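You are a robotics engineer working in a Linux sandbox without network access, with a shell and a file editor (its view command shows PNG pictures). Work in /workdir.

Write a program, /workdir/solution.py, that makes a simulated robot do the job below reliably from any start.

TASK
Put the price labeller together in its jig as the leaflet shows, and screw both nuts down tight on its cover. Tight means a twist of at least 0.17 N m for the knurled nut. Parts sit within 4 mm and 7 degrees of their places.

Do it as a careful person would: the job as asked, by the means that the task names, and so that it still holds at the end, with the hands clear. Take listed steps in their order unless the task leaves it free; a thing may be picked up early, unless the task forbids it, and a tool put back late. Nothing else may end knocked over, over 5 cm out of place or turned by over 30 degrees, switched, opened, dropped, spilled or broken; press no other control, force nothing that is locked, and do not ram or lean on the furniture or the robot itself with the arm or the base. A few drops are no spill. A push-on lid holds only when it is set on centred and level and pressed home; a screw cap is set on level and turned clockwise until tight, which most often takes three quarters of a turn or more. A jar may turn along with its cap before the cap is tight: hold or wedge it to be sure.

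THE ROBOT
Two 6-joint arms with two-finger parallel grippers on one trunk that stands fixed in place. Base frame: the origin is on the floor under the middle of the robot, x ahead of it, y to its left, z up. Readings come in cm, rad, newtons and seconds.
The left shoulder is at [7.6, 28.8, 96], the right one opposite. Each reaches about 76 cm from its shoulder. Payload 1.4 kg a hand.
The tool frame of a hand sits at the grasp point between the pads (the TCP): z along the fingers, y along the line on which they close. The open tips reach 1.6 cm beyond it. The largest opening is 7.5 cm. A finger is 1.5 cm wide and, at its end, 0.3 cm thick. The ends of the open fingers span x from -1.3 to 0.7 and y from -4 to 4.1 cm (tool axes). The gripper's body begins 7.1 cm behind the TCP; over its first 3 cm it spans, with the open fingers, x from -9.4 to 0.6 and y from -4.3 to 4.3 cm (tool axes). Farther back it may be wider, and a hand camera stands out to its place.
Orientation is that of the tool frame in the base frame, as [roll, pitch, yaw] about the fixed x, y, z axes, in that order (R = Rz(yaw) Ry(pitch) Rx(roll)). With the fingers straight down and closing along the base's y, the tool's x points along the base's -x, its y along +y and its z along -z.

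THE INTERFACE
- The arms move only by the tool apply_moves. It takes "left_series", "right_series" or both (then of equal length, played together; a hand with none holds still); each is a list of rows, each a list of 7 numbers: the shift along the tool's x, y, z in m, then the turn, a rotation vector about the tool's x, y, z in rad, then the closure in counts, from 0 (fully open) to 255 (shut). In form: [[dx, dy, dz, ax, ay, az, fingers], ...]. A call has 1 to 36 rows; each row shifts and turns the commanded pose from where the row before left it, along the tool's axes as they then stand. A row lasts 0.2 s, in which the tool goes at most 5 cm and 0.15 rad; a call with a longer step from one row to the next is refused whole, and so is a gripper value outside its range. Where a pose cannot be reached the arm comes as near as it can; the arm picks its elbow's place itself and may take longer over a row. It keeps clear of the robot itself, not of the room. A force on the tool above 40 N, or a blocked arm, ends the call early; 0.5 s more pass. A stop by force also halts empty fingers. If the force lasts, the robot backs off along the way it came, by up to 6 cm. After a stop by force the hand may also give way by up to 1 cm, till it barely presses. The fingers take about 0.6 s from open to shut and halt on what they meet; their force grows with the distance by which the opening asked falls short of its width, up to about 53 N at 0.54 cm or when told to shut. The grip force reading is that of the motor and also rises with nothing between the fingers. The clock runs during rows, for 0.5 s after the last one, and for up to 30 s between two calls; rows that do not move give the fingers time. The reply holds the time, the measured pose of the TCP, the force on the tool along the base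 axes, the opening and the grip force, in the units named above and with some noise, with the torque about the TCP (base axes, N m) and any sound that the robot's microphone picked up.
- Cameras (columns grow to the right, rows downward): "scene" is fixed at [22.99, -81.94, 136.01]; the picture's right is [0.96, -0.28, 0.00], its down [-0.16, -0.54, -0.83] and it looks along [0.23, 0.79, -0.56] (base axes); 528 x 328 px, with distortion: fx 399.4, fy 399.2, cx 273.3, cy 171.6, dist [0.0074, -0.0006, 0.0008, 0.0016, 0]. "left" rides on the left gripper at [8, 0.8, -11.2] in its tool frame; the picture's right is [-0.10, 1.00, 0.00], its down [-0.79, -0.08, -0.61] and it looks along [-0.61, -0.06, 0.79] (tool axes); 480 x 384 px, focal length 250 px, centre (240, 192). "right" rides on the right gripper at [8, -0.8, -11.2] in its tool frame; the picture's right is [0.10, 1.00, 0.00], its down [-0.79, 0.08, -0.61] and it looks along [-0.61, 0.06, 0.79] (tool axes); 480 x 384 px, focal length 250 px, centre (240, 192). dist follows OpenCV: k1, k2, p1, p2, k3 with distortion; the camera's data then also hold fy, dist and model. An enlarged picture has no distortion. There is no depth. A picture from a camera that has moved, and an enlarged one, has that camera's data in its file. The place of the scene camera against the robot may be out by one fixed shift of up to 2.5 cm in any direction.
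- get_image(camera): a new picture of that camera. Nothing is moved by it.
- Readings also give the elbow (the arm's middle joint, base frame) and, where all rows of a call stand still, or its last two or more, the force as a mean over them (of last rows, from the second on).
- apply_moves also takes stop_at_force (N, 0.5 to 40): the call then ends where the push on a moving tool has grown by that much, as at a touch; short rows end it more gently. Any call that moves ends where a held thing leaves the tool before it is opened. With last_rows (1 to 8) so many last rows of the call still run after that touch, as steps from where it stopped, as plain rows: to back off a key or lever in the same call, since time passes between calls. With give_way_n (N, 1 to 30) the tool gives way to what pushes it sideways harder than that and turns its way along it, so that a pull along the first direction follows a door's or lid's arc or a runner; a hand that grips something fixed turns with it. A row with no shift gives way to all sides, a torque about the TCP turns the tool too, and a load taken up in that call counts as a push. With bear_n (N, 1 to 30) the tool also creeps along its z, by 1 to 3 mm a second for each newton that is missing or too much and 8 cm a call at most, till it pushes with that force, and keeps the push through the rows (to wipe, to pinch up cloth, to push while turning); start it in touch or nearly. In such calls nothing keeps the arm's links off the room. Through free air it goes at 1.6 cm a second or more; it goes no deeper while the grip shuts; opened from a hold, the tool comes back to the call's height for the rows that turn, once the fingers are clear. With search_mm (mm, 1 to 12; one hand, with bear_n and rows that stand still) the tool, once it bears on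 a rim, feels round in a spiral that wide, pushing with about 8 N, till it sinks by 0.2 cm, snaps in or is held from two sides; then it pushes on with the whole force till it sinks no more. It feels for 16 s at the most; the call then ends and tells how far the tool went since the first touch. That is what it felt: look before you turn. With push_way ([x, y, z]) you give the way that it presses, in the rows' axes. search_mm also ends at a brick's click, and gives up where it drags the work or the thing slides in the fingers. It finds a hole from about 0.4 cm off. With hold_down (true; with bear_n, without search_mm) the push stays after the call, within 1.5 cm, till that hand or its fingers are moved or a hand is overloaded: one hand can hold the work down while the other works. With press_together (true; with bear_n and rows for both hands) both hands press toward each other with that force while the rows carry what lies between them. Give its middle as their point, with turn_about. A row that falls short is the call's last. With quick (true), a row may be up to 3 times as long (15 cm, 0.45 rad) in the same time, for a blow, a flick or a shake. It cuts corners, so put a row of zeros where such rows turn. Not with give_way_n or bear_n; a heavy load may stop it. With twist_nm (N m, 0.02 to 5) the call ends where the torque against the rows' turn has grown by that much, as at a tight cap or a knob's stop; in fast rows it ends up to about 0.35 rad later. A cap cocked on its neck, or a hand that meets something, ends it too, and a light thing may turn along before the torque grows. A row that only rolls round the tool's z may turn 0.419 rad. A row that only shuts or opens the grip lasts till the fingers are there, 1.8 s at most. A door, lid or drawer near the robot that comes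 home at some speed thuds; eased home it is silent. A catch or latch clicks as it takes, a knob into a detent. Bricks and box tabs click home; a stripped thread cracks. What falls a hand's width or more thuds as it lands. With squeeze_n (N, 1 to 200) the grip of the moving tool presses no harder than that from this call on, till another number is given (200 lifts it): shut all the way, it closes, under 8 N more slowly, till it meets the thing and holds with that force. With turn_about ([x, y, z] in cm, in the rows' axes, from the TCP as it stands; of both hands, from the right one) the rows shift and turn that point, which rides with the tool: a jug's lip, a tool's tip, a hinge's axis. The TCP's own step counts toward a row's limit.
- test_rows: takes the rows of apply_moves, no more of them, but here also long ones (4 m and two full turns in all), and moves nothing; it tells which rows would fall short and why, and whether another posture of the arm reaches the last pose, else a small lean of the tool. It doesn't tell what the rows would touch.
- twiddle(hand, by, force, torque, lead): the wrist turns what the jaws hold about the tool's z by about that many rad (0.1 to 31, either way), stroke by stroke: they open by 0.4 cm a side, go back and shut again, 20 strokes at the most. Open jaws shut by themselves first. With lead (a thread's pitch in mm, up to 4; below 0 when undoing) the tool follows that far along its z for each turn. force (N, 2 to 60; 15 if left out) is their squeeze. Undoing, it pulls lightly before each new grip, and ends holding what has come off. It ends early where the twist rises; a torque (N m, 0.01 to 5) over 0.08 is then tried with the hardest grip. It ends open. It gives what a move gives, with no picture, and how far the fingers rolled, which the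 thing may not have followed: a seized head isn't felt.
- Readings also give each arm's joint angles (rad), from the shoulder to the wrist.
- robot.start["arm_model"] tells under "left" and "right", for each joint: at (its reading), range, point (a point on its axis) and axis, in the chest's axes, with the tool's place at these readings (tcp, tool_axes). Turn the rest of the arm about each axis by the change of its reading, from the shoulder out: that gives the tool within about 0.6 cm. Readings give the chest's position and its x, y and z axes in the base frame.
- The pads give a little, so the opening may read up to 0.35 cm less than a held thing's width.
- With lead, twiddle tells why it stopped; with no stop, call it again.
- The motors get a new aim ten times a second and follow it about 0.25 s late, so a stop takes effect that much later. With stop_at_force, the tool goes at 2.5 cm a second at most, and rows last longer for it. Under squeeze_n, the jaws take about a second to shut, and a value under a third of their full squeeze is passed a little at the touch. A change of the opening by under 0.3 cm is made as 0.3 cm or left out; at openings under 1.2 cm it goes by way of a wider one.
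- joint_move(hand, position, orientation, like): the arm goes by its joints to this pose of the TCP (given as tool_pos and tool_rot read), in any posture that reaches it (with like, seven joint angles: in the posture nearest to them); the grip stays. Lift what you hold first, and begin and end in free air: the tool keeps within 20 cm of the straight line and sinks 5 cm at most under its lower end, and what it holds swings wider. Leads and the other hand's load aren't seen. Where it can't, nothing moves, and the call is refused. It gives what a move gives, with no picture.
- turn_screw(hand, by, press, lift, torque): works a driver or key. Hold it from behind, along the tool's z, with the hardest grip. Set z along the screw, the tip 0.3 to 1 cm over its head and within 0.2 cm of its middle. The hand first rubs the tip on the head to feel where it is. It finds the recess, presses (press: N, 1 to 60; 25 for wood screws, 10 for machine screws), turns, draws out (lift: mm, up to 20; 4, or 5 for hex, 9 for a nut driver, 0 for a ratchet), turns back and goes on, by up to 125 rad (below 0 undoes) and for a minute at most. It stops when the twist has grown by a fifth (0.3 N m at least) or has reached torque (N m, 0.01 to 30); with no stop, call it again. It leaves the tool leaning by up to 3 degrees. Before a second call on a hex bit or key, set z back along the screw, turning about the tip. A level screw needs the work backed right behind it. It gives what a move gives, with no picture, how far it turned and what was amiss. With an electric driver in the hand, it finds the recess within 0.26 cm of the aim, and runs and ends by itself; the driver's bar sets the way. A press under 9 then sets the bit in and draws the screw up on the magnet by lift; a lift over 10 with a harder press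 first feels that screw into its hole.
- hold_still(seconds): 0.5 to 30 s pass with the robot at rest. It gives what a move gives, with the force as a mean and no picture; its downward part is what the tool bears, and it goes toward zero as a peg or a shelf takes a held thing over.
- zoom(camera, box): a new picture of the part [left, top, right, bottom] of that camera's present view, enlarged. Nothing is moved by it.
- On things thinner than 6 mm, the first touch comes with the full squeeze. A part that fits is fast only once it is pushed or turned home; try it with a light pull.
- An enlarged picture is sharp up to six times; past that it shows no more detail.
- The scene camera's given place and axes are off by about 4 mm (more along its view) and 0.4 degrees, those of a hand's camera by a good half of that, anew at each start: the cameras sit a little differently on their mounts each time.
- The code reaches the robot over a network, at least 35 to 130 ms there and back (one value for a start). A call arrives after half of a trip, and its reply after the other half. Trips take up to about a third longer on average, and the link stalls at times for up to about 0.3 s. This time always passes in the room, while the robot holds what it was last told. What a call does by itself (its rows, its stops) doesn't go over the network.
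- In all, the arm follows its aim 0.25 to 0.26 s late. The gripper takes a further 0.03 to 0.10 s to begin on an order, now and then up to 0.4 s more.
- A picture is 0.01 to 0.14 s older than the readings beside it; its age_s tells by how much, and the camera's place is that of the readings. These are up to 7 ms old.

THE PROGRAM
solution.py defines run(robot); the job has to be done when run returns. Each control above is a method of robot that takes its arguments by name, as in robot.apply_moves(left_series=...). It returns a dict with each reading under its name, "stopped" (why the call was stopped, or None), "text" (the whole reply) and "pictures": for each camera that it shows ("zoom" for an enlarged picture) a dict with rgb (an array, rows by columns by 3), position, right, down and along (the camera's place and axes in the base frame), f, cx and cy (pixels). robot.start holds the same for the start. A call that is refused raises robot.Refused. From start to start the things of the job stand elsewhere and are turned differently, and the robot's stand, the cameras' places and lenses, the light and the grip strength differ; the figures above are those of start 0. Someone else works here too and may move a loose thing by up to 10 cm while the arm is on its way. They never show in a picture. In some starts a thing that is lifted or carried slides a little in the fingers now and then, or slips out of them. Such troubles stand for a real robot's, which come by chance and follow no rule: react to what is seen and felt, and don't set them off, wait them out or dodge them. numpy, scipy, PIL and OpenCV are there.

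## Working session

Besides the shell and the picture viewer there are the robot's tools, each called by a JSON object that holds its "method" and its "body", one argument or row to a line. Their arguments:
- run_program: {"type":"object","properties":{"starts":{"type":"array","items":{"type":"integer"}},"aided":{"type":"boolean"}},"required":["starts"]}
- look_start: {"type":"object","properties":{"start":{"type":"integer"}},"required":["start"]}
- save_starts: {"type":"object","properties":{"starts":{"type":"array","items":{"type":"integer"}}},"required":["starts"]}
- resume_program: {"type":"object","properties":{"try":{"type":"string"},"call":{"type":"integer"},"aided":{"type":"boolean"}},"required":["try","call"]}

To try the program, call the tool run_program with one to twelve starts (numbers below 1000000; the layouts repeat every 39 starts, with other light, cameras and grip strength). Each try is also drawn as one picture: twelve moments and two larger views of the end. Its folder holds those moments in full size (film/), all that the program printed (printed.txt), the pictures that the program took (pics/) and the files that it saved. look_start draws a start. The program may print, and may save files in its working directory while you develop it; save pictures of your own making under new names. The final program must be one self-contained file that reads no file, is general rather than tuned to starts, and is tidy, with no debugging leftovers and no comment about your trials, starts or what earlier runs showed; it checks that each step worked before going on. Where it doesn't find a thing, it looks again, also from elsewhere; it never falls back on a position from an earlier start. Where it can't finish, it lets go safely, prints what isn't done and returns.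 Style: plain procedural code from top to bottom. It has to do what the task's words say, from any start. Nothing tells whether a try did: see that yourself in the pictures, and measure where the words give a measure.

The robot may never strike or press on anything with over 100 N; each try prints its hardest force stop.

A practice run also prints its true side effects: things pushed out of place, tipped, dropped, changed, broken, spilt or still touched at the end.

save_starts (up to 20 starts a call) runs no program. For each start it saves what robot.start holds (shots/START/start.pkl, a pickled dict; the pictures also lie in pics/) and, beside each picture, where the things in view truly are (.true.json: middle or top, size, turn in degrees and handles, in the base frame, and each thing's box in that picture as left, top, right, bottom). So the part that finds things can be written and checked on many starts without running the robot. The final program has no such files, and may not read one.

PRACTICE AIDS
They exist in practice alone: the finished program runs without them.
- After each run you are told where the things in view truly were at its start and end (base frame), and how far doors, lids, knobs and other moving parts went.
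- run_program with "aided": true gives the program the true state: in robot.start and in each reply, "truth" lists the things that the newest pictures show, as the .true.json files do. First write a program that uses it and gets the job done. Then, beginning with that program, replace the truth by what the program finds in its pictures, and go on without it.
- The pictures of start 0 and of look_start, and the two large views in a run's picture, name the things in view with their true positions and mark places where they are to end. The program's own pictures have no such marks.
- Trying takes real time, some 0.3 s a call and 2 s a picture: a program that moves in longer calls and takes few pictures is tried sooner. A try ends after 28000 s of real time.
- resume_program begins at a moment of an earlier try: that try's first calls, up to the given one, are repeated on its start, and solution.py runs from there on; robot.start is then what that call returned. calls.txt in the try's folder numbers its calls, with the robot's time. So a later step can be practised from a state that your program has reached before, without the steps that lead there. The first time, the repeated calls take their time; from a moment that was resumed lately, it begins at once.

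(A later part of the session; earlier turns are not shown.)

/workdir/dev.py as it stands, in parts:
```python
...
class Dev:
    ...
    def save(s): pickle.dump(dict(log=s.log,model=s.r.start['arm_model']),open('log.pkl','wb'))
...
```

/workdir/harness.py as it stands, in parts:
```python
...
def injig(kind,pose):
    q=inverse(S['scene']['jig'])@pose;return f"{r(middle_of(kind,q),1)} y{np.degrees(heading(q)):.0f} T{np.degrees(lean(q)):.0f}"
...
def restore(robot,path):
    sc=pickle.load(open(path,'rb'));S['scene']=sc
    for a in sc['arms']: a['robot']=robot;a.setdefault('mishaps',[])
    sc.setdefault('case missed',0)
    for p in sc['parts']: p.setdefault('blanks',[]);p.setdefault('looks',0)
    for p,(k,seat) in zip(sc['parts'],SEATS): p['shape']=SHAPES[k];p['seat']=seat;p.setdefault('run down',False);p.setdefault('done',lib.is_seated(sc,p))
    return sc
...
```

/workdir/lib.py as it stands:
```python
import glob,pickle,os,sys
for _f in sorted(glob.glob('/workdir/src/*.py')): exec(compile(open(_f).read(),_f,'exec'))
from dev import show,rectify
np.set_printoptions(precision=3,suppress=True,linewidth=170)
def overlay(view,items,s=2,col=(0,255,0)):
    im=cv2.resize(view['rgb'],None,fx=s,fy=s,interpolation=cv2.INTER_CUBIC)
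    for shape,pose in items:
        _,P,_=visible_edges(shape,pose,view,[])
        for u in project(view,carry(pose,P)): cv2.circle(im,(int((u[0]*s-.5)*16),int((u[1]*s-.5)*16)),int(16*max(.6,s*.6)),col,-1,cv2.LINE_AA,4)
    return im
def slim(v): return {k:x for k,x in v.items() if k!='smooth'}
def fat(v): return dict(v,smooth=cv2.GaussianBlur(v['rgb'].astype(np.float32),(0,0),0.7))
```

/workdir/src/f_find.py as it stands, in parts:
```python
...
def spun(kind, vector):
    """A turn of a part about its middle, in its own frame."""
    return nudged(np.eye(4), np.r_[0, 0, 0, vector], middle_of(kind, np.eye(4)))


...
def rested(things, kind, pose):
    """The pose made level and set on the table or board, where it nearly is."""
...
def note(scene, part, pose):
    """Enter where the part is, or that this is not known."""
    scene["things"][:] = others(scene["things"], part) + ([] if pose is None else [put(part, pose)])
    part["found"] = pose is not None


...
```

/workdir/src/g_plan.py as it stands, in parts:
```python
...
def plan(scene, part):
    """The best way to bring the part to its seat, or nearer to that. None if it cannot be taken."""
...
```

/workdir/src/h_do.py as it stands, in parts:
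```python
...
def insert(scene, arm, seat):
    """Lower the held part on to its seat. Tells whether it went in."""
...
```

```bash
cd /workdir; sed -n 330,545p src/f_find.py
```

```text
# ---------------------------------------------------------------- looking over the table

WINDOWS = ((8, 3), (10, 21), (24, 22), (24, 38), (10, 38), (-3, 38), (-18, 38), (-18, 21), (-3, 20), (-17, 4))
SIDE_VIEWS = (((0.7, 0), (-0.7, 0.35)), ((-0.8, 0), (0.6, 0.35)), ((1.1, 0.1), (-0.2, 0.2)))
SURE, FAIR = 0.68, 0.6
TABLE_EDGE = 26.0


def around(point, half):
    return point + np.array([(x, y, z) for x in (-half, half) for y in (-half, half) for z in (-1, 1)])


def take_turn(scene, arm):
    """Get the other arm out of this one's way."""
    for other in scene["arms"]:
        if other is not arm and not other["parked"] and other["load"] is None:
            park(other)
    arm["parked"] = False
    return arm


def arm_near(scene, point):
    """The arm on the point's side of the jig, with its fingers shut so that they hide little."""
    arm = take_turn(scene, scene["arms"][int(point[1] < 0.5 * scene["jig"][1, 3])])
    if arm["closure"] < 255:
        set_fingers(arm, 0)
    return arm


def look_from(arm, target, distance, aside, pitch, half=None):
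    """A picture of the surroundings of the target, or None if the arm finds no place for it."""
    pose = viewpoint(arm, target, distance, aside, pitch)
    if pose is None or swing(arm, pose):
        return None
    return look(arm, None if half is None else around(target, half))


def find_furniture(scene):
    """Add the leaflet's stand and the two boards to the things."""
    jig = scene["jig"]
    for aside in (0, 0.4, -0.4):
        view = look_from(arm_near(scene, carry(jig, (14, -20, 0))), carry(jig, (14, 0, 1)), 42, aside, -0.15)
        fits = [fit_shape(LEAFLET, jig @ flat(18, y, 0, yaw), [view], [1.5, 2, 0.1, 0.003, 0.003, 0.07], 3)
                for y in (-4, 0, 4) for yaw in (-0.17, 0, 0.17) if view is not None]
        pose, score, _ = max(fits, key=lambda fit: fit[1], default=(None, 0, 0))
        if score > 0.75:
            put(scene["leaflet"], pose)
            break
    for shape, side in zip(BOARDS[::-1], (-1, 1)):
        middle = carry(jig, (-3, 30 * side, 0))
        for aside in (0, 0.4, -0.4):
            view = look_from(arm_near(scene, middle), middle, 42, aside, -0.15, 22)
            if view is not None:
                poses = [flat(*middle, yaw) for yaw in np.radians(np.arange(-16, 17, 2))]
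                pose = match(plan_layers(view, middle, 28, 2), view, shape, poses, middle, 9, 2)[0][1]
                pose, score, _ = fit_shape(shape, pose, [view], [0.5, 0.5, 0.1, 0.004, 0.004, 0.03], 0.8)
                if score > 0.5:
                    scene["things"].append(new_thing("board", shape, flat(*pose[:2, 3], TABLE, heading(pose))))
                    break


def windows(scene):
    """Middles of patches that cover the table around the jig."""
    middles = [carry(scene["jig"], (x, y * side, 0.4)) for side in (1, -1) for x, y in WINDOWS]
    return [np.r_[max(middle[0], 27), middle[1:]] for middle in middles]


def overlook(scene, arm, middle, aside, screens):
    """The pose that shows most of the patch around this point, preferably from this side."""
    points = middle + np.array([(x, y, 0) for x in np.linspace(-11, 11, 9) for y in np.linspace(-11, 11, 9)])
    points, best = points[points[:, 0] > scene["jig"][0, 3] - TABLE_EDGE], (-np.inf, None)
    for more in (0, 0.4, -0.4, 0.8, -0.8, 1.2, -1.2, 1.6, -1.6):
        pose = viewpoint(arm, middle, 35, aside + more, -0.15)
        if pose is not None and len(points):
            view = eye_of(arm, pose)
            shown = np.all(np.abs(project(view, points) / view["centre"] - 1) < 0.97, 1)
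            shown &= ~hidden(points, view["pose"][:3, 3], screens + placed(hand_shape(0.0)["solids"][:-1], pose), 0.25)
            best = max(best, (shown.mean() - 0.06 * abs(more), pose), key=lambda entry: entry[0])
    return best[1]


def scan(scene, middle, kinds, aside=0.0):
    """Note what looks like a part of these kinds in the patch around this point."""
    arm = arm_near(scene, middle)
    screens = [solid for thing in scene["things"] if thing["berth"] for solid in thing["solids"]]
    pose = overlook(scene, arm, middle, aside, screens)
    if pose is None or swing(arm, pose):
        return
    for large in (False, True):
        wanted = [kind for kind in kinds if (size_of(kind) > 5) == large]
        if wanted:
            view = look(arm, around(middle, 22 if large else 11))
            scene["guesses"] += [
                guess for guess in guesses(view, wanted, middle, 12, 4 if large else 5)
                if guess[0] > 0.5 and not hidden(middle_of(*guess[1:])[None], view["pose"][:3, 3], screens, 0.3)[0]]


def on_jig(scene, point, margin=0.0):
    return np.all(np.abs(carry(inverse(scene["jig"]), point)[:2]) - margin < (7.2, 14.2))


def taken(scene, part, pose):
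    """Whether another thing, the jig or the table's edge explains what was seen at this pose."""
    middle = middle_of(part["kind"], pose)
    solids = [solid for thing in others(scene["things"], part) if thing["kind"] in (*SHAPES, "goods", "leaflet")
              for solid in thing["solids"]]
    if middle[0] < scene["jig"][0, 3] - TABLE_EDGE + 1 or on_jig(scene, middle) and not part["handled"]:
        return True
    if part["kind"] == "lever" and on_jig(scene, middle, 0.8):
        sunk = np.mean(clearances(carry(pose, part["shape"]["points"]), scene["case"]["solids"]) < -0.3) > 0.1
        on_rim = middle[2] > TABLE + RIM and on_jig(scene, middle, -2.5)
        return sunk or 0.5 < lean(pose) < 2.6 and not on_rim
    if part["kind"] == "cover" and np.all(np.array(unlike("cover", pose, scene["jig"] @ part["seat"])) < (2.5, 0.2)):
        return pose[2, 3] < TABLE + RIM - 0.3
    return clearance(middle[None], solids) < 0.1


def blockers_of(scene, part):
    """What may hide some of this part."""
    return [solid for thing in others(scene["things"], part) if thing["kind"] in (*SHAPES, "case", "hand")
            for solid in thing["solids"]]


def sight_jig(scene, arm, lift=None):
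    """Where the case is by this arm's reckoning in its present posture; it may have been lifted by so much."""
    jig, shape, parts = scene["jig"], CASE, [part for part in scene["parts"] if part["found"]]
    for cover in [part for part in parts if part["kind"] == "cover" and part["done"]]:
        shape, parts = joined(CASE, cover["shape"], inverse(jig) @ cover["pose"]), others(parts, cover)
    blockers = [solid for part in parts for solid in part["solids"]]
    if arm["load"] is not None:
        blockers += placed(arm["load"]["shape"]["solids"], tool(arm) @ arm["held"])
    view = look(arm, case_corners(jig))
    starts = [(jig, 0.004)] + ([] if lift is None else [(shifted(jig, lift), 0.03)])
    fits = [fit_shape(shape, start, [view], np.repeat([0.15, tilt], 3), 0.5, tool(arm)[:3, 3], blockers)
            for start, tilt in starts]
    pose, score, count = max(fits, key=lambda fit: fit[1])
    scene["case missed"] = scene["case missed"] + 1 if score < 0.42 else 0
    if scene["case missed"] > 6:
        scene["case missed"] = 0
        raise LookupError("the case is no longer seen in its jig")
    return pose if score >= 0.42 and count > 60 else jig


def examine(scene, part, pose, least):
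    """Look closely from two sides for the part near this pose. Tells whether it is there, and notes how it lies."""
    kind = part["kind"]
    middle, size = middle_of(kind, pose), size_of(kind)
    arm, views = arm_near(scene, middle), []
    part["looks"] += 1
    for aside, pitch in SIDE_VIEWS[part["looks"] % len(SIDE_VIEWS)]:
        view = look_from(arm, middle, 21 if size < 8 else 32, aside, pitch, size + 1.5)
        if view is not None and on_jig(scene, middle):
            view["pose"] = scene["jig"] @ inverse(sight_jig(scene, arm)) @ view["pose"]
        views += [] if view is None else [view]
    score, pose = identify(kind, pose, views, blockers_of(scene, part)) if views else (0, None)
    mishaps = sum(np.linalg.norm(at[:3, 3] - middle) < size + 2 for arm in scene["arms"] for at in arm["mishaps"])
    if score < np.clip(0.4 + 0.1 * mishaps, least, 0.8) or taken(scene, part, pose):
        part["blanks"].append(middle)
        return False
    note(scene, part, pose if on_jig(scene, middle) else rested(scene["things"], kind, pose))
    return True


def note(scene, part, pose):
    """Enter where the part is, or that this is not known."""
    scene["things"][:] = others(scene["things"], part) + ([] if pose is None else [put(part, pose)])
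    part["found"] = pose is not None


def promise(scene, part, score, pose):
    """A guess's score, less where looks were in vain, and at the jig, whose edges look like the lever's."""
    middle = middle_of(part["kind"], pose)
    blanks = sum(np.linalg.norm(middle - blank) < 3 for blank in part["blanks"])
    return score - 0.15 * blanks - 0.25 * (part["kind"] == "lever" and on_jig(scene, middle, 2.5))


def confirm(scene, part, hope, least):
    """Examine the guesses for this part that promise more than the hope, the best first, until one is borne out."""
    kind = part["kind"]
    for _ in range(4):
        likely = [(promise(scene, part, score, pose), pose) for score, other, pose in scene["guesses"] if other == kind]
        likely = [guess for guess in likely if guess[0] > hope and not taken(scene, part, guess[1])]
        if not likely:
            break
        pose = max(likely, key=lambda guess: guess[0])[1]
        scene["guesses"] = [guess for guess in scene["guesses"]
                            if guess[1] != kind or unlike(kind, pose, guess[2])[0] > 2]
        if examine(scene, part, pose, least):
            return True
    return False


def search(scene, part, near):
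    """Find a part that is not where it was, beginning around this point."""
    note(scene, part, None)
    scene["guesses"], part["blanks"] = [], []
    near, middles = np.r_[near[:2], TABLE + 0.4], windows(scene)
    if part["handled"]:
        middles += [carry(scene["jig"], (0, y, z)) for y in (-5, 5) for z in (FLOOR + 0.3, RIM + 0.9)]
    for aside, least in ((0.0, SURE), (0.6, FAIR), (-0.6, FAIR)):
        for middle in [near] + sorted(middles, key=lambda middle: np.linalg.norm(middle - near)):
            scan(scene, middle, [part["kind"]], aside)
            if confirm(scene, part, *((0.55, FAIR) if middle is near else (0.75, least))):
                return True
        if confirm(scene, part, 0.5, least):
            return True
    return False


def survey(scene):
    """Find the parts, those with telling colours first."""
    for middle in windows(scene):
        scan(scene, middle, list(SHAPES))
    for part in sorted(scene["parts"], key=lambda part: part["kind"] in ("print head", "lever", "spring")):
        confirm(scene, part, 0.5, SURE)
```

```bash
cd /workdir; cat > dev_probe.py <<'EOF'
import pickle, numpy as np
from PIL import Image
def run(robot):
    s=robot.start
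    pickle.dump(dict(s),open('start.pkl','wb'))
    print({k:v for k,v in s.items() if k in('time_s','left_tool_pos','left_tool_rot','left_width','right_tool_pos','right_width')})
    for n,p in s.get('pictures',{}).items(): Image.fromarray(np.asarray(p['rgb']).astype('uint8')).save(f'probe_{n}.png')
    for t in s.get('truth') or []:
        if 'head' in t['name'] or 'lever' in t['name']: print(t['name'],t['centre'],t['yaw'],t['tilt'])
EOF
cp dev_probe.py solution.py; cat src/d_arm.py | sed -n 1,316p
```

```text
# ---------------------------------------------------------------- the arms

SHOULDER, UPPER_ARM, FOREARM, WRIST_DROP = 2.0, 26.4, (24.5, 6.0), 7.4
WRIST_TO_TCP = np.array([4.4, 0.0, 16.63])
FINGERS_DOWN = np.diag([-1.0, 1.0, -1.0])
FRICTION = np.array([0.0025, 0.006, 0.006, 0.005, 0.004, 0.004])

# Errors of the readings: joint zeros (6), sag (4), place of the arm (3), its lean (2), camera on its mount (6).
USUAL_ERRORS = np.r_[np.zeros(6), 0.01, 0.004, 0.016, 0.008, np.zeros(11)]
ERROR_SPREAD = np.r_[[0.012] * 3, [0.06] * 3, [0.006] * 4, [1.2] * 3, [0.008] * 2, [0.2] * 3, [0.004] * 3]


def hand_turn(yaw, pitch):
    """Fingers closing level, seen from the camera's side toward the yaw, leaning away from it by the pitch."""
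    return turn((0, 0, yaw)) @ turn((0, -pitch, 0)) @ FINGERS_DOWN


def chain(arm, angles):
    """Tool pose for the angles slew, shoulder, elbow, wrist, side and roll."""
    slew, shoulder, elbow, wrist, side, roll = angles
    fore = shoulder + elbow - np.pi / 2
    hand = fore + wrist - np.pi / 2
    out = (SHOULDER + UPPER_ARM * np.sin(shoulder) + FOREARM[0] * np.cos(fore) + FOREARM[1] * np.sin(fore)
           - WRIST_DROP * np.sin(hand))
    high = (UPPER_ARM * np.cos(shoulder) - FOREARM[0] * np.sin(fore) + FOREARM[1] * np.cos(fore)
            - WRIST_DROP * np.cos(hand))
    rotation = turn((0, 0, slew)) @ turn((0, hand, 0)) @ turn((side, 0, 0)) @ turn((0, 0, roll)) @ FINGERS_DOWN
    return frame(arm["base"] + (out * np.cos(slew), out * np.sin(slew), high) + rotation @ WRIST_TO_TCP, rotation)


def unchain(arm, pose):
    """Angles for a tool pose; the elbow's is negative where the arm is too short."""
    x, y, z = pose[:3, 3] - pose[:3, :3] @ WRIST_TO_TCP - arm["base"]
    slew = np.arctan2(y, x)
    rest = turn((0, 0, -slew)) @ pose[:3, :3] @ FINGERS_DOWN
    hand, side, roll = np.arctan2(rest[0, 2], rest[2, 2]), -np.arcsin(rest[1, 2]), np.arctan2(rest[1, 0], rest[1, 1])
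    out, high = np.hypot(x, y) - SHOULDER + WRIST_DROP * np.sin(hand), z + WRIST_DROP * np.cos(hand)
    fore = np.hypot(*FOREARM)
    cosine = (out ** 2 + high ** 2 - UPPER_ARM ** 2 - fore ** 2) / (2 * UPPER_ARM * fore)
    bend = np.arccos(np.clip(cosine, -1, 1))
    shoulder = np.arctan2(out, high) - np.arctan2(fore * np.sin(bend), UPPER_ARM + fore * np.cos(bend))
    elbow = bend + np.arctan2(FOREARM[1], FOREARM[0])
    return np.array([slew, shoulder, elbow if cosine < 1 else -cosine, hand + np.pi - shoulder - elbow, side, roll])


def joint_errors(errors, angles):
    _, shoulder, elbow, wrist, side, _ = angles
    fore = np.sin(shoulder + elbow)
    sag = np.array([(np.sin(shoulder) + fore) / 2, fore, np.sin(shoulder + elbow + wrist), -np.sin(side)])
    return errors[:6] + np.r_[0, errors[6:10] * sag, 0]


def stand(arm, errors):
    return nudged(np.eye(4), np.r_[errors[10:15], 0], arm["base"])


def true_tool(arm, angles, errors):
    return stand(arm, errors) @ chain(arm, angles + joint_errors(errors, angles)) @ frame(arm["pads"])


def true_mount(arm, errors):
    return frame(errors[15:18] - arm["pads"], turn(errors[18:21])) @ arm["mount"]


def angles_for(arm, pose):
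    """The readings at which the tool truly has this pose."""
    angles = unchain(arm, arm["unstand"] @ pose @ frame(-arm["pads"]))
    return angles - joint_errors(arm["errors"], angles)


def slack(arm, angles):
    """How far the nearest joint is from where the arm stops being usable."""
    return min(np.min(angles - arm["low"]), np.min(arm["high"] - angles))


def reachable(arm, pose, spare=0.0):
    camera = carry(pose, arm["mount"][:3, 3]) - arm["base"]
    wrist = carry(pose, -WRIST_TO_TCP) - arm["base"]
    return (min(np.hypot(*camera[:2]) + 3, np.hypot(*wrist[:2])) > 14
            and slack(arm, angles_for(arm, pose)) > spare)


def tool(arm):
    return true_tool(arm, arm["angles"], arm["errors"])


def camera_pose(picture):
    return frame(picture["position"], squared_up(np.c_[picture["right"], picture["down"], picture["along"]]))


def read_pose(reply, name):
    return frame(reply[name + "_tool_pos"], Rotation.from_euler("xyz", reply[name + "_tool_rot"]).as_matrix())


def new_arm(robot, name, things):
    model = robot.start["arm_model"][name]
    limits = np.array(model["range"])
    picture = robot.start["pictures"][name]
    arm = {
        "robot": robot, "things": things, "name": name, "side": 1 if name == "left" else -1,
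        "base": np.r_[model["point"][0][:2], model["point"][1][2]] + robot.start["chest position"],
        "low": np.array([-1.6, limits[1, 0], 0.45, limits[4, 0], -1.3, limits[6, 0] + 0.05]),
        "high": np.array([1.6, limits[1, 1], limits[3, 1] - 0.1, limits[4, 1] - 0.03, 1.3, limits[6, 1] - 0.05]),
        "mount": inverse(read_pose(robot.start, name)) @ camera_pose(picture),
        "focal": picture["f"], "centre": np.array([picture["cx"], picture["cy"]], float),
        "errors": USUAL_ERRORS.copy(), "unstand": np.eye(4), "pads": np.zeros(3), "sightings": [],
        "sense": np.ones(6), "trail": np.zeros(6), "approaches": 0, "in_step": False, "parked": False,
        "closure": 0, "load": None, "held": None, "haven": None, "mishaps": [],
    }
    take_readings(arm, robot.start)
    arm["command"], arm["goal"] = arm["angles"].copy(), tool(arm)
    return arm


def take_readings(arm, reply):
    name = arm["name"]
    arm["angles"] = unchain(arm, read_pose(reply, name))
    arm["width"] = reply[name + "_width"]
    arm["force"] = np.array(reply[name + "_contact_force"], float)
    arm["torque"] = np.array(reply[name + "_wrist_torque"], float)


def calibrate(arm, jig, anchored):
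    """Fit the errors of the readings to the camera poses that the case gave away. Gives the jig's pose."""
    def residuals(values):
        errors, place = USUAL_ERRORS + values[3:] * ERROR_SPREAD, jig @ flat(*values[:2], 0, values[2])
        mount = true_mount(arm, errors)
        misses = np.array([difference(true_tool(arm, angles, errors) @ mount, place @ camera)
                           for angles, camera in arm["sightings"]]) / np.repeat([0.07, 0.002], 3)
        misses /= (1 + np.mean(misses ** 2, 1, keepdims=True) / 9) ** 0.25
        return np.r_[misses.ravel(), values[3:], values[:3] * (1e5 if anchored else 0.1)]

    values = least_squares(residuals, np.r_[0, 0, 0, (arm["errors"] - USUAL_ERRORS) / ERROR_SPREAD], max_nfev=15).x
    arm["errors"] = USUAL_ERRORS + values[3:] * ERROR_SPREAD
    arm["unstand"] = inverse(stand(arm, arm["errors"]))
    return jig if anchored else jig @ flat(*values[:2], 0, values[2])


def play(arm, path, rest=1, **options):
    """Command the joints through a path of angles, a row each. Tells why the arm stopped short, if it did."""
    rows, pose, stopped = [], chain(arm, arm["command"]), None
    for angles in path:
        start, end = pose, chain(arm, angles)
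        count = 1 + int(np.max(np.linalg.norm(difference(end, start).reshape(2, 3), axis=1) / (4.9, 0.147)))
        for share in np.arange(1, count + 1) / count:
            step = inverse(pose) @ between(start, end, share)
            pose = pose @ step
            rows.append([*map(float, step[:3, 3] / 100), *map(float, turn_vector(step[:3, :3])), arm["closure"]])
        arm["command"] = np.array(angles)
    rows += [[0.0] * 6 + [arm["closure"]]] * rest
    while rows and not stopped:
        reply = arm["robot"].apply_moves(**{arm["name"] + "_series": rows[:36]}, **options)
        take_readings(arm, reply)
        rows, stopped = rows[36:], reply["stopped"]
    if not stopped and np.linalg.norm((pose - chain(arm, arm["angles"]))[:3, 3]) > 4:
        stopped = "out of reach"
    if stopped:
        arm.update(command=arm["angles"].copy(), goal=tool(arm), in_step=False)
    return stopped


def resume_command(arm):
    """In free air, give the arm a command that is known, after a stop has changed it."""
    pose = chain(arm, arm["angles"])
    slew, shoulder, elbow, wrist, side, roll = arm["angles"]
    like = [-arm["side"] * slew, shoulder, 0, elbow, wrist, np.pi / 2 + arm["side"] * side, arm["side"] * roll]
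    command = arm["angles"].copy()
    try:
        take_readings(arm, arm["robot"].joint_move(
            hand=arm["name"], position=pose[:3, 3].tolist(), like=[float(angle) for angle in like],
            orientation=Rotation.from_matrix(pose[:3, :3]).as_euler("xyz").tolist()))
    except arm["robot"].Refused:
        return
    arm["command"], arm["in_step"] = command, True


def paced(arm, corners, speed):
    """Rows along a path of angles, at up to this many cm a row, easing in and out."""
    poses = [chain(arm, angles) for angles in corners]
    steps = np.array([difference(after, before) for before, after in zip(poses, poses[1:])])
    cost = np.maximum(np.linalg.norm(steps[:, :3], axis=1) / speed,
                      np.linalg.norm(steps[:, 3:], axis=1) / min(0.13, 0.06 * speed))
    done = np.r_[0, np.cumsum(cost + 1e-6)]
    if done[-1] < 1:
        return [corners[-1]]
    pace = np.r_[0.5, np.ones(int(np.ceil(done[-1])) - 1), 0.7, 0.3]
    marks = np.cumsum(pace) / pace.sum() * done[-1]
    return list(np.array([np.interp(marks, done, joint) for joint in np.transpose(corners)]).T)


def between(start, end, share):
    step = difference(end, start) * share
    return frame(start[:3, 3] + step[:3], turn(step[3:]) @ start[:3, :3])


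def line(arm, start, goal):
    """Readings along the straight way between two poses."""
    count = 1 + int(np.linalg.norm(difference(goal, start) * np.repeat([1, 15], 3)))
    path = np.array([angles_for(arm, between(start, goal, share)) for share in np.arange(1, count + 1) / count])
    path[:, 2] = np.maximum(path[:, 2], 0.3)
    return path


def move(arm, goal, speed=1.5, via=(), **options):
    """Go straight on to the pose, with each joint commanded beyond it by as much as it trails."""
    corners, last, marks = [], angles_for(arm, arm["goal"]), [arm["goal"], *via, goal]
    for angles in np.vstack([line(arm, *leg) for leg in zip(marks, marks[1:])]):
        arm["sense"] = np.where(np.abs(angles - last) > 0.001, np.sign(angles - last), arm["sense"])
        lead = arm["sense"] * FRICTION + arm["trail"]
        corners += [angles + lead] if corners else [last + lead, angles + lead]
        last = angles
    arm["goal"] = goal
    return play(arm, corners[:1] + paced(arm, corners, speed), **options)


def approach(arm, goal):
    """Come down on the pose so that every joint slides a known way, and learn how far each trails its command."""
    end, above = angles_for(arm, goal), shifted(goal, 0.6 * UP)
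    back = angles_for(arm, above) - end
    arm["sense"] = np.where(np.abs(back) > 0.0005, -np.sign(back), arm["sense"])
    turning = end - arm["sense"] * (np.maximum(np.abs(back), 0.6 * FRICTION) + FRICTION) + arm["trail"]
    command = end + arm["sense"] * FRICTION + arm["trail"]
    path = paced(arm, [arm["command"], *(line(arm, arm["goal"], above)[:-1] + arm["trail"]), turning], 2.0)
    arm["goal"] = goal
    stopped = play(arm, path + [turning + share * (command - turning) for share in (0, 0.5, 0.85, 1)])
    if not stopped:
        arm["approaches"] += 1
        arm["trail"] = arm["trail"] + np.clip(end - arm["angles"], -0.03, 0.03) / min(arm["approaches"] + 0.15, 3)
    return stopped


def relax(arm):
    """Command the joints to where they are, so that the hand presses on nothing."""
    arm["goal"] = tool(arm)
    return play(arm, [arm["angles"] + arm["trail"]])


def settle(arm, goal, within, at_worst):
    """Come down on the pose until the readings agree with it, asking a little less at each try."""
    for allowed in np.linspace(within, at_worst, 6):
        if approach(arm, goal):
            return False
        if np.linalg.norm(tool(arm)[:3, 3] - goal[:3, 3]) < allowed:
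            return True
    return False


def room_for_hand(arm, pose):
    """The clearance of the hand and of what it holds."""
    things = others(arm["things"], arm["load"])
    gap = room(things, hand_shape(round(arm["width"], 1)), pose)
    return gap if arm["load"] is None else min(gap, room(things, arm["load"]["shape"], pose @ arm["held"]))


def arc(arm, start, end, inward, upward):
    """A path by the joints that sinks no lower than its ends, bent inward and upward by so much."""
    heights, path = (chain(arm, start)[2, 3], chain(arm, end)[2, 3]), []
    for share in np.linspace(0, 1, 25):
        angles, bend = start + share * (end - start), min(1.0, 4 * share, 4 - 4 * share)
        pose = chain(arm, angles)
        shift = (max(0.0, np.interp(share, (0, 1), heights) - pose[2, 3]) + bend * upward) * UP
        bent = unchain(arm, shifted(pose, shift - bend * inward * np.array([np.cos(angles[0]), np.sin(angles[0]), 0])))
        path.append(bent if slack(arm, bent) > 0 else angles)
    return path


def swing(arm, goal):
    """Go to the pose by the joints, round what stands in the way."""
    if not arm["in_step"]:
        resume_command(arm)
    best = (-np.inf, None)
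    for bend in ((0, 0), (2, 2), (6, 0), (6, 5), (-4, 2), (12, 3), (0, 8), (-6, 8), (12, 12)):
        path = arc(arm, arm["command"], angles_for(arm, goal), *bend)
        gaps = [room_for_hand(arm, true_tool(arm, angles, arm["errors"])) for angles in path]
        best = max(best, (min(gaps[1:-1]), path), key=lambda entry: entry[0])
        if best[0] >= min(0.8, gaps[0], gaps[-1]):
            break
    arm.update(goal=goal, trail=np.zeros(6), approaches=0)
    return play(arm, paced(arm, best[1], 4.0 if arm["load"] is None else 2.5))


def set_fingers(arm, opening, squeeze=200):
    arm["closure"] = int(np.clip(round(255 * (1 - opening / 7.5)), 0, 255))
    return play(arm, [], rest=3, squeeze_n=squeeze)


# ---------------------------------------------------------------- pictures

def eye_of(arm, pose=None):
    """The whole field of the hand's camera, now or at a tool pose."""
    pose = tool(arm) if pose is None else pose
    return {"pose": pose @ true_mount(arm, arm["errors"]), "f": arm["focal"], "centre": arm["centre"]}


def look(arm, at=None, margin=8):
    """A picture from the hand's camera, enlarged to the given points if there are any."""
    view, size = eye_of(arm), 2 * arm["centre"]
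    if at is None:
        picture = arm["robot"].get_image(camera=arm["name"])["pictures"][arm["name"]]
    else:
        pixels = np.clip(project(view, at), 0, size)
        part = size * np.clip(np.max((np.ptp(pixels, axis=0) + 2 * margin) / size), 1 / 6, 1)
        corner = np.clip((pixels.min(0) + pixels.max(0) - part) / 2, 0, size - part)
        box = [int(round(value)) for value in (*corner, *(corner + part))]
        picture = arm["robot"].zoom(camera=arm["name"], box=box)["pictures"]["zoom"]
    rgb = np.ascontiguousarray(picture["rgb"])
    view.update(rgb=rgb, smooth=cv2.GaussianBlur(rgb.astype(np.float32), (0, 0), 0.7), f=picture["f"],
                centre=np.array([picture["cx"], picture["cy"]], float),
                blockers=placed(hand_shape(round(arm["width"], 1))["solids"][:-1], tool(arm)))
    v, u = np.mgrid[4:rgb.shape[0]:8, 4:rgb.shape[1]:8]
    rays = np.c_[(np.c_[u.ravel(), v.ravel()] - view["centre"]) / view["f"], np.ones(u.size)]
    covered = hidden(carry(view["pose"], 25 * rays), view["pose"][:3, 3], view["blockers"], grow=0.25)
    view["free"] = cv2.resize((~covered).reshape(u.shape).astype(np.float32), rgb.shape[1::-1])
    return view
```

{"method": "resume_program", "body": {
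  "try": "039_start29",
  "call": 174,
  "aided": true
}}

```text
start 29: the program ran to its end; ended at 324 s after 0 calls; force stops 0; side effects: gun head is still touched; picture: runs/041_start29/film.png
truly, at the start (base frame, cm): label roll middle [37.4, 15.6, 75.1], turned 169.0 degrees; feed wheel middle [40.4, 42.1, 75.4], turned 1.0 degrees; ink roller middle [50.5, 17.8, 75.0], turned 130.0 degrees; print head middle [45.4, 27.2, 75.9], turned -59.0 degrees; return spring middle [34.7, -0.1, 74.6], turned 66.0 degrees; squeeze lever middle [36.3, 31.9, 75.8], turned 178.0 degrees; labeller cover middle [47.0, -30.6, 76.1], turned 6.0 degrees; knurled nut middle [39.9, -41.6, 74.6], turned -24.0 degrees; knurled nut middle [40.5, -18.8, 75.4], turned -53.0 degrees; cover board middle [46.7, -27.3, 74.8], turned -84.0 degrees; labeller case middle [51.2, 1.1, 77.3], turned -90.0 degrees; labeller jig middle [51.0, 1.0, 75.2], turned -90.0 degrees; labeller parts board middle [48.5, 31.0, 75.2], turned -90.0 degrees
truly, at the end (base frame, cm): label roll middle [37.4, 15.6, 75.1], turned 169.0 degrees; feed wheel middle [40.4, 42.1, 75.4], turned 1.0 degrees; ink roller middle [50.5, 17.8, 75.0], turned 130.0 degrees; print head middle [45.8, 27.3, 82.1], turned -59.0 degrees; return spring middle [34.7, -0.1, 74.6], turned 66.0 degrees; squeeze lever middle [36.3, 31.9, 75.8], turned 178.0 degrees; labeller cover middle [47.0, -30.6, 76.1], turned 6.0 degrees; knurled nut middle [39.9, -41.6, 74.6], turned -24.0 degrees; knurled nut middle [40.5, -18.8, 75.4], turned -53.0 degrees; labeller parts board middle [48.5, 31.0, 75.2], turned -90.0 degrees; labeller case middle [51.2, 1.1, 77.3], turned -90.0 degrees; labeller jig middle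 [51.0, 1.0, 75.2], turned -90.0 degrees; small toilet cleaner bottle middle [66.6, 55.1, 82.9], turned 78.0 degrees; cover board middle [46.7, -27.3, 74.8], turned -84.0 degrees; small bathroom cleaner bottle middle [74.4, 55.2, 82.9], turned -84.0 degrees; labeller leaflet middle [77.8, 0.9, 87.3], turned -86.0 degrees
truly, parts that move: yellow display tray left inner wall turns from 90 (shut) to 0 (open) degrees: 0 at the start, 0 to 0 on the way, 0 at the end; yellow display tray left wall top turns from 90 (shut) to 0 (open) degrees: 0 at the start, 0 to 0 on the way, 0 at the end; yellow display tray left outer wall turns from 90 (shut) to 0 (open) degrees: 0 at the start, 0 to 0 on the way, 0 at the end; yellow display tray left front ear turns from 90 (shut) to 0 (open) degrees: 0 at the start, 0 to 0 on the way, 0 at the end
{'time_s': 324.4, 'left_tool_pos': [45.64, 27.32, 83.3], 'left_tool_rot': [-3.114, -0.326, 2.131], 'left_width': 3.55, 'right_tool_pos': [24.39, -44.11, 99.97], 'right_width': 0.0}
print head [45.8, 27.3, 82.1] -59.0 0
squeeze lever [36.3, 31.9, 75.8] 178.0 0
```

```bash
cd /workdir; ls runs/041_start29 runs/041_start29/pics | head -40; grep -E "head" runs/040_start29/log.txt | head -3; sed -n 1,211p src/b_shapes.py | grep -n -i -A22 "def print_head\|head" | head -70
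```

```text
runs/041_start29:
calls.txt
film
film.png
pics
printed.txt
probe_zoom.png
solution.py
start.pkl

runs/041_start29/pics:
208_zoom.json
208_zoom.png
[155]   identify print head 0.86 (-5.7,26.3,2.1) y31 T1
[164] PLAN head left cost 1.3 pitch 7 open 4.7 seat q (-0.1,0.7,1.7,0.7,-0.1,-0.9) (-0.5,1.2,0.8,1.1,-0.2,-1.1)
[169]    sight head 0.88 (0.7,0.5,0.4) deg(0.2,0.2,0.0)
82:def head_shape():
83-    shape = new_shape()
84-    add_block(shape, rectangle(-1.77, 1.77, -1.175, 1.175), 0.03, 1.57, 0.2)
85-    shape["barrels"] += [(x, y, 0.1, 0.1, 1.47) for x, y in rectangle(-1.67, 1.67, -1.075, 1.075)]
86-    add_post(shape, 0.882, 0, 0.658, 1.57, 2.165)
87-    add_loop(shape, rectangle(-1.38, -0.451, -1.046, 1.046), 1.57, 0.2)
88-    add_paint(shape, "dark", [(x, y) for x in (-1.5, -0.5, 0.5, 1.5) for y in (-0.95, 0.95)], 0.3)
89-    add_paint(shape, "dark", [(-0.15, -0.9), (-0.15, 0.9), (1.5, -0.95), (1.5, 0.95)], 1.5)
90-    add_paint(shape, "pale", disc(0.882, 0, 0.3, 6), 2.165)
91-    return shape
92-
93-
94-def lever_shape():
95-    shape = new_shape()
96-    add_post(shape, 0, 0, 0.898, 0, 1.96, count=30)
97-    for z in (0, 1.96):
98-        add_ring(shape, 0, 0, 0.35, z, 16)
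99-    back = np.array([(0.496, -0.8), (0.221, -5.0), (-0.482, -11.03)])
100-    front = np.array([(-0.58, -0.8), (-0.879, -4.96), (-1.6, -10.75)])
101-    for z in (0.02, 1.94):
102-        add_line(shape, (*back[2], z), (*front[2], z), 0.1, 0.35)
103-    corners = np.linspace(back[2], front[2], 10)[[1, -2]] + (0.02, 0.12)
104-    shape["barrels"] += [(*corner, 0.12, 0.1, 1.86) for corner in corners]
--
208:SHAPES = {"print head": head_shape(), "ink roller": ring_shape(0.748, 2.0, 0.304, "purple"),
209-          "feed wheel": ring_shape(1.279, 1.98, 0.401, "blue", 0.06), "lever": lever_shape(), "spring": spring_shape(),
210-          "label roll": roll_shape(), "cover": cover_shape(), "nut": ring_shape(1.175, 1.193, 0.389, "yellow", 0.06)}
211-ROUND = ("ink roller", "feed wheel", "label roll", "nut")
```

View /workdir/runs/041_start29/probe_zoom.png

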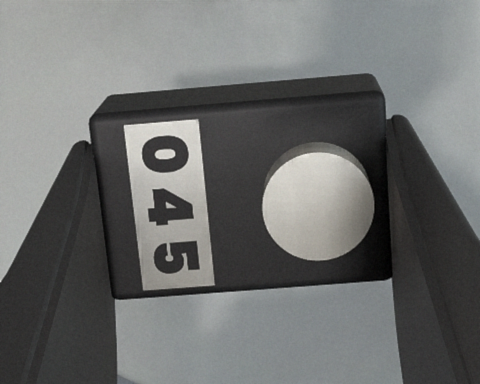

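```bash
cd /workdir; cat > /tmp/p1.py <<'EOF'
import sys; sys.path.insert(0,'/workdir')
from harness import *
import time
sc=restore(None,'/workdir/runs/040_start29/scene_0.pkl')
part=sc['parts'][0]
p0=part['pose'].copy()
for name,pose in (('as seen',p0),('half turn',p0@spun('print head',(0,0,np.pi))),('upside',p0@spun('print head',(0,-2.85,0)))):
    note(sc,part,rested(sc['things'],'print head',pose) if name=='upside' else pose)
    t=time.time();w=plan(sc,part)
    T=w['pose']@w['grasp']['pose']
    print(name,f'{time.time()-t:.0f}s',w['arm']['name'],w['cost'],w['seats'],Rotation.from_matrix(T[:3,:3]).as_euler('xyz').round(2),injig('print head',w['goal']))
EOF
cd /tmp; OMP_NUM_THREADS=1 OPENBLAS_NUM_THREADS=1 python p1.py; rm -f /tmp/log.txt
```

```text
as seen 0s left 1.3209831028741452 True [3.14 0.12 2.13] (1.4,7.7,2.7) y0 T0
half turn 0s left 1.4390060115087147 False [3.14 0.12 2.13] (-14.0,6.0,1.2) y-41 T0
upside 5s left 6.402260335136278 False [-2.71  0.81  2.45] (-20.0,4.0,2.8) y-109 T106
```

```bash
cd /workdir; paste <(head -166 runs/040_start29/calls.txt) <(head -166 runs/039_start29/calls.txt) | awk '{d=$6-$2; if ((d-p)>0.45||(p-d)>0.45||$4!=$8) print $0, d; p=d}'; sed -n 1,123p src/e_jig.py; grep -n -A16 "def leaflet" src/b_shapes.py; grep -n "LEAFLET\|BOARDS" src/b_shapes.py; cat src/c_room.py
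```

```text
160 270.9 s apply_moves	160 276.4 s apply_moves 5.5
165 296.5 s apply_moves	165 309.1 s apply_moves 12.6

# ---------------------------------------------------------------- finding the jig, and the arms' errors from it

def top_view(view, corner, size, height, per_cm):
    """The picture as seen from above on a level plane (rows along x), and which of it the camera sees."""
    x, y = np.meshgrid(*(start + (np.arange(int(span * per_cm)) + 0.5) / per_cm for start, span in zip(corner, size)),
                       indexing="ij")
    points = np.dstack([x, y, 0 * x + height])
    pixels = project(view, points)
    return sample(view["smooth"], pixels), in_picture(view, pixels, 1) & (sample(view["free"], pixels) > 0.99)


def is_orange(rgb):
    red, green, blue = np.moveaxis(rgb, -1, 0)
    return (red > 50) & (green < 0.68 * red) & (blue < 0.5 * red)


def filled(corners, pose, half, per_cm):
    """A square mask, half cm each way, of an outline at a pose."""
    mask = np.zeros((2 * int(half * per_cm) + 1,) * 2, np.float32)
    points = (corners @ pose[:2, :2].T + pose[:2, 3]) * per_cm + int(half * per_cm)
    return cv2.fillPoly(mask, [np.rint(points[:, ::-1] * 16).astype(np.int32)], 1, shift=4)


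def guess_jig(view):
    """Where the picture shows the case's orange outline on a dark plate."""
    corner, per_cm = np.array([10.0, -55.0]), 2
    rgb, seen = top_view(view, corner, (90, 110), TABLE + 2, per_cm)
    orange = (is_orange(rgb) & seen).astype(np.float32)
    dark = ((rgb.max(2) < 0.7 * np.median(rgb.max(2)[seen])) & seen).astype(np.float32) * (1 - orange)
    best = (0, None)
    for yaw in np.radians(np.arange(-180, 180, 8)):
        case = filled(OUTLINE, flat(0, 0, 0, yaw), 16, per_cm)
        plate = filled(rectangle(-7, 7, -14, 14), flat(0, 0, 0, yaw), 16, per_cm) - case
        overlap = (cv2.filter2D(orange, -1, case / case.sum()) * cv2.filter2D(dark, -1, plate / plate.sum()))
        at = np.unravel_index(overlap.argmax(), overlap.shape)
        best = max(best, (overlap[at], flat(*(corner + (np.array(at) + 0.5) / per_cm), TABLE, yaw)), key=lambda b: b[0])
    return best[1] if best[0] > 0.15 else None


def pose_facing(arm, target, yaw, pitch, distance, ahead=0.28):
    """The tool pose that has the target at this distance from the camera, in the free part of the picture."""
    rotation = hand_turn(yaw, pitch)
    seen = arm["mount"][:3, 3] * (1, 0, 1) + distance * np.array([-np.sin(ahead), 0, np.cos(ahead)])
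    return frame(target - rotation @ seen, rotation)


def bearing(arm, point):
    return np.arctan2(point[1] - arm["base"][1], point[0] - arm["base"][0])


def viewpoint(arm, target, distance, aside=0.0, pitch=0.0):
    """The reachable pose that comes nearest to facing the target in this way."""
    options = [(abs(more) + 0.6 * abs(less * aside) + abs(np.log(farther)), more, less, farther)
               for more in 0.07 * np.arange(-7, 14) for less in (0, 0.25, 0.5, 0.75, 1, -0.4, -0.8)
               for farther in (1, 1.15, 1.35, 0.87) if pitch + more > -0.3]
    for _, more, less, farther in sorted(options):
        pose = pose_facing(arm, target, bearing(arm, target) + aside * (1 - less), pitch + more, distance * farther)
        if pose[2, 3] > TABLE + 8 and reachable(arm, pose, 0.08) and room_for_hand(arm, pose) > 0.9:
            return pose
    return None


def case_corners(jig):
    return carry(jig, [(x, y, z) for x, y in OUTLINE for z in (1, 5)])


def sight_case(arm, jig, doubt, shape=CASE):
    """Where the case is by this arm's reckoning, from a new picture. Doubt is the camera's error in rad."""
    view = look(arm, case_corners(jig), 8 + 250 * doubt)
    eye = view["pose"][:3, 3]
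    distance = np.linalg.norm(eye - jig[:3, 3])
    for share in (1, 0.4, 2):
        spread = share * doubt * np.repeat([12, 1], 3)
        pose, score, _ = fit_shape(shape, jig, [view], spread, 1.5 * share * doubt * distance, eye)
        pose, score, count = fit_shape(shape, pose, [view], np.repeat([0.4, 0.02], 3), 0.4)
        if score > 0.62 and count > 200:
            arm["sightings"].append((arm["angles"].copy(), inverse(pose) @ view["pose"]))
            return pose
    return None


def park(arm):
    swing(arm, frame(arm["base"] + (19, 13 * arm["side"], 4), hand_turn(0.5 * arm["side"], 0.1)))
    arm["parked"] = True


def find_jig(arm):
    """Look over the table until the case shows."""
    for x, y, aside in ((48, 0, 0.5), (48, -12, 0.0), (48, 12, 0.7), (58, 0, 0.3), (38, 0, 0.3)):
        pose = viewpoint(arm, np.array([x, y * -arm["side"], TABLE]), 40, aside * arm["side"])
        if pose is None or swing(arm, pose):
            continue
        view = look(arm)
        guess = guess_jig(view)
        if guess is not None:
            pose = fit_shape(CASE, guess, [view], [1.5, 1.5, 1.5, 0.06, 0.06, 0.06], 2.0)[0]
            pose = sight_case(arm, pose, 0.02)
            if pose is not None:
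                return flat(*pose[:2, 3], TABLE, heading(pose))
    return None


def learn_errors(arm, jig, anchored):
    """Look at the case from all round. Gives the jig's pose, or None if too few of the looks fitted."""
    jig = calibrate(arm, jig, anchored)
    middle = carry(jig, (0, 0, 2))
    for distance, aside, pitch in ((32, 0.4, 0.1), (30, -0.3, 0), (27, -1.2, 0), (25, -1.7, -0.1), (36, -0.8, 0.5),
                                   (34, 0, 0.8), (34, 0.7, 0.55), (25, 1.5, 0), (24, 0.6, -0.1), (26, 0.1, 0.45)):
        pose = viewpoint(arm, middle, distance, aside * arm["side"], pitch)
        if pose is not None and not swing(arm, pose):
            if sight_case(arm, jig, 0.05 / len(arm["sightings"]) ** 0.8) is not None:
                jig = calibrate(arm, jig, anchored)
    return jig if len(arm["sightings"]) > 5 else None


def sight_fingers(arm):
    """Set the tool's frame on the fingertips as the camera sees them."""
    shape = fingertips_shape(arm["width"])
    view = dict(look(arm, carry(tool(arm), shape["points"])), blockers=[])
    pose, score, _ = fit_shape(shape, tool(arm), [view], [0.12, 0.12, 0.12, 1e-4, 1e-4, 1e-4], 0.3)
    if score > 0.6:
        arm["pads"] += (inverse(tool(arm)) @ pose)[:3, 3]
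156:def leaflet_shape():
157-    shape = new_shape()
158-    face = np.array([(0, -21, 0), (0, 21, 0), (14, 21, 26.5), (14, -21, 26.5)])
159-    for start, end in zip(face, np.roll(face, -1, axis=0)):
160-        add_line(shape, start, end, 1.2)
161-    shape["solids"].append(hull(np.vstack([face, face * (0, 1, 0) + (19.3, 0, 0)])))
162-    return shape
163-
164-
165-def box_shape(x0, x1, y0, y1, low, high):
166-    shape = new_shape()
167-    add_block(shape, rectangle(x0, x1, y0, y1), low, high, 2.0)
168-    return shape
169-
170-
171-def finger_corners(side, opening):
172-    """Corners of a finger's cross-sections, from its tip backward."""
206:CASE, LEAFLET = case_shape(), leaflet_shape()
207:BOARDS = parts_board_shape(), board_shape([(-5, 6.3, 0.25), (5, 6.3, 0.25)])

# ---------------------------------------------------------------- keeping clear of things

def new_thing(kind, shape, pose, berth=0.0):
    """Something in the room; the hands keep the berth from it on top of their usual clearance."""
    return put({"kind": kind, "shape": shape, "berth": berth}, pose)


def put(thing, pose):
    points = carry(pose, thing["shape"]["points"])
    thing.update(pose=pose, points=points, solids=placed(thing["shape"]["solids"], pose),
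                 low=points.min(0) - thing["berth"] - 1, high=points.max(0) + thing["berth"] + 1)
    return thing


def others(things, *left_out):
    return [thing for thing in things if not any(thing is one for one in left_out)]


def room(things, shape, pose):
    """How far the shape at this pose stays from the table and the things, up to 1 cm."""
    points = carry(pose, shape["points"])
    low, high = points.min(0), points.max(0)
    gap = min(1.0, low[2] - TABLE)
    for thing in things:
        if gap > 0 and np.all(thing["low"] < high) and np.all(thing["high"] > low):
            near = points[np.all((points > thing["low"]) & (points < thing["high"]), 1)]
            theirs = carry(inverse(pose), thing["points"][thing["points"][:, 2] > low[2] - 1])
            gap = min(gap, min(clearance(near, thing["solids"]), clearance(theirs, shape["solids"])) - thing["berth"])
    return gap


def support(things, point):
    """The height of the table or board at this point."""
    for thing in things:
        if thing["kind"] == "board" and np.all(np.abs(carry(inverse(thing["pose"]), point)[:2]) < (14.8, 9.8)):
            return TABLE + 0.8
    return TABLE
```

{"method": "resume_program", "body": {
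  "try": "039_start29",
  "call": 177,
  "aided": true
}}

```text
start 29: the program ran to its end; ended at 334 s after 0 calls; force stops 0; side effects: gun head is still touched; gun head does not stay where it was left; picture: runs/042_start29/film.png
truly, at the start (base frame, cm): label roll middle [37.4, 15.6, 75.1], turned 169.0 degrees; feed wheel middle [40.4, 42.1, 75.4], turned 1.0 degrees; ink roller middle [50.5, 17.8, 75.0], turned 130.0 degrees; print head middle [45.4, 27.2, 75.9], turned -59.0 degrees; return spring middle [34.7, -0.1, 74.6], turned 66.0 degrees; squeeze lever middle [36.3, 31.9, 75.8], turned 178.0 degrees; labeller cover middle [47.0, -30.6, 76.1], turned 6.0 degrees; knurled nut middle [39.9, -41.6, 74.6], turned -24.0 degrees; knurled nut middle [40.5, -18.8, 75.4], turned -53.0 degrees; cover board middle [46.7, -27.3, 74.8], turned -84.0 degrees; labeller case middle [51.2, 1.1, 77.3], turned -90.0 degrees; labeller jig middle [51.0, 1.0, 75.2], turned -90.0 degrees; labeller parts board middle [48.5, 31.0, 75.2], turned -90.0 degrees
truly, at the end (base frame, cm): label roll middle [37.4, 15.6, 75.1], turned 169.0 degrees; feed wheel middle [40.4, 42.1, 75.4], turned 1.0 degrees; ink roller middle [50.5, 17.8, 75.0], turned 130.0 degrees; print head middle [42.4, 36.8, 77.0], turned 23.0 degrees; return spring middle [34.7, -0.1, 74.6], turned 66.0 degrees; squeeze lever middle [36.3, 31.9, 75.8], turned 178.0 degrees; labeller cover middle [47.0, -30.6, 76.1], turned 6.0 degrees; knurled nut middle [39.9, -41.6, 74.6], turned -24.0 degrees; knurled nut middle [40.5, -18.8, 75.4], turned -53.0 degrees; labeller parts board middle [48.5, 31.0, 75.2], turned -90.0 degrees; small toilet cleaner bottle middle [66.6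, 55.1, 82.9], turned 78.0 degrees; ticket board middle [56.0, 67.0, 75.0], turned -90.0 degrees; labeller case middle [51.2, 1.1, 77.3], turned -90.0 degrees; labeller jig middle [51.0, 1.0, 75.2], turned -90.0 degrees; cover board middle [46.7, -27.3, 74.8], turned -84.0 degrees; small floor cleaner bottle middle [66.6, 64.0, 82.9], turned -100.0 degrees
{'time_s': 334.0, 'left_tool_pos': [41.27, 36.48, 77.64], 'left_tool_rot': [-3.108, 1.042, -2.756], 'left_width': 3.55, 'right_tool_pos': [24.35, -44.15, 99.97], 'right_width': 0.0}
print head [42.4, 36.8, 77.0] 23.0 80
squeeze lever [36.3, 31.9, 75.8] 178.0 0
```

{"method": "resume_program", "body": {
  "try": "039_start29",
  "call": 153,
  "aided": true
}}

```text
start 29: the program ran to its end; ended at 255 s after 0 calls; force stops 0; side effects: none; picture: runs/043_start29/film.png
truly, at the start (base frame, cm): label roll middle [37.4, 15.6, 75.1], turned 169.0 degrees; feed wheel middle [40.4, 42.1, 75.4], turned 1.0 degrees; ink roller middle [50.5, 17.8, 75.0], turned 130.0 degrees; print head middle [45.4, 27.2, 75.9], turned -59.0 degrees; return spring middle [34.7, -0.1, 74.6], turned 66.0 degrees; squeeze lever middle [36.3, 31.9, 75.8], turned 178.0 degrees; labeller cover middle [47.0, -30.6, 76.1], turned 6.0 degrees; knurled nut middle [39.9, -41.6, 74.6], turned -24.0 degrees; knurled nut middle [40.5, -18.8, 75.4], turned -53.0 degrees; cover board middle [46.7, -27.3, 74.8], turned -84.0 degrees; labeller case middle [51.2, 1.1, 77.3], turned -90.0 degrees; labeller jig middle [51.0, 1.0, 75.2], turned -90.0 degrees; labeller parts board middle [48.5, 31.0, 75.2], turned -90.0 degrees
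truly, at the end (base frame, cm): label roll middle [37.4, 15.6, 75.1], turned 169.0 degrees; feed wheel middle [40.4, 42.1, 75.4], turned 1.0 degrees; ink roller middle [50.5, 17.8, 75.0], turned 130.0 degrees; print head middle [45.4, 27.2, 75.9], turned -59.0 degrees; return spring middle [34.7, -0.1, 74.6], turned 66.0 degrees; squeeze lever middle [36.3, 31.9, 75.8], turned 178.0 degrees; labeller cover middle [47.0, -30.6, 76.1], turned 6.0 degrees; knurled nut middle [39.9, -41.6, 74.6], turned -24.0 degrees; knurled nut middle [40.5, -18.8, 75.4], turned -53.0 degrees; labeller parts board middle [48.5, 31.0, 75.2], turned -90.0 degrees; labeller case middle [51.2, 1.1, 77.3], turned -90.0 degrees; labeller jig middle [51.0, 1.0, 75.2], turned -90.0 degrees; small toilet cleaner bottle middle [66.6, 55.1, 82.9], turned 78.0 degrees; cover board middle [46.7, -27.3, 74.8], turned -84.0 degrees; labeller leaflet middle [77.8, 0.9, 87.3], turned -86.0 degrees; small bathroom cleaner bottle middle [74.4, 55.2, 82.9], turned -84.0 degrees
truly, parts that move: yellow display tray left inner wall turns from 90 (shut) to 0 (open) degrees: 0 at the start, 0 to 0 on the way, 0 at the end; yellow display tray left wall top turns from 90 (shut) to 0 (open) degrees: 0 at the start, 0 to 0 on the way, 0 at the end; yellow display tray left outer wall turns from 90 (shut) to 0 (open) degrees: 0 at the start, 0 to 0 on the way, 0 at the end; yellow display tray left front ear turns from 90 (shut) to 0 (open) degrees: 0 at the start, 0 to 0 on the way, 0 at the end
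{'time_s': 255.3, 'left_tool_pos': [46.98, 25.5, 84.32], 'left_tool_rot': [-3.114, 0.026, 2.293], 'left_width': 0.0, 'right_tool_pos': [24.29, -43.92, 99.68], 'right_width': 0.0}
print head [45.4, 27.2, 75.9] -59.0 0
squeeze lever [36.3, 31.9, 75.8] 178.0 0
```

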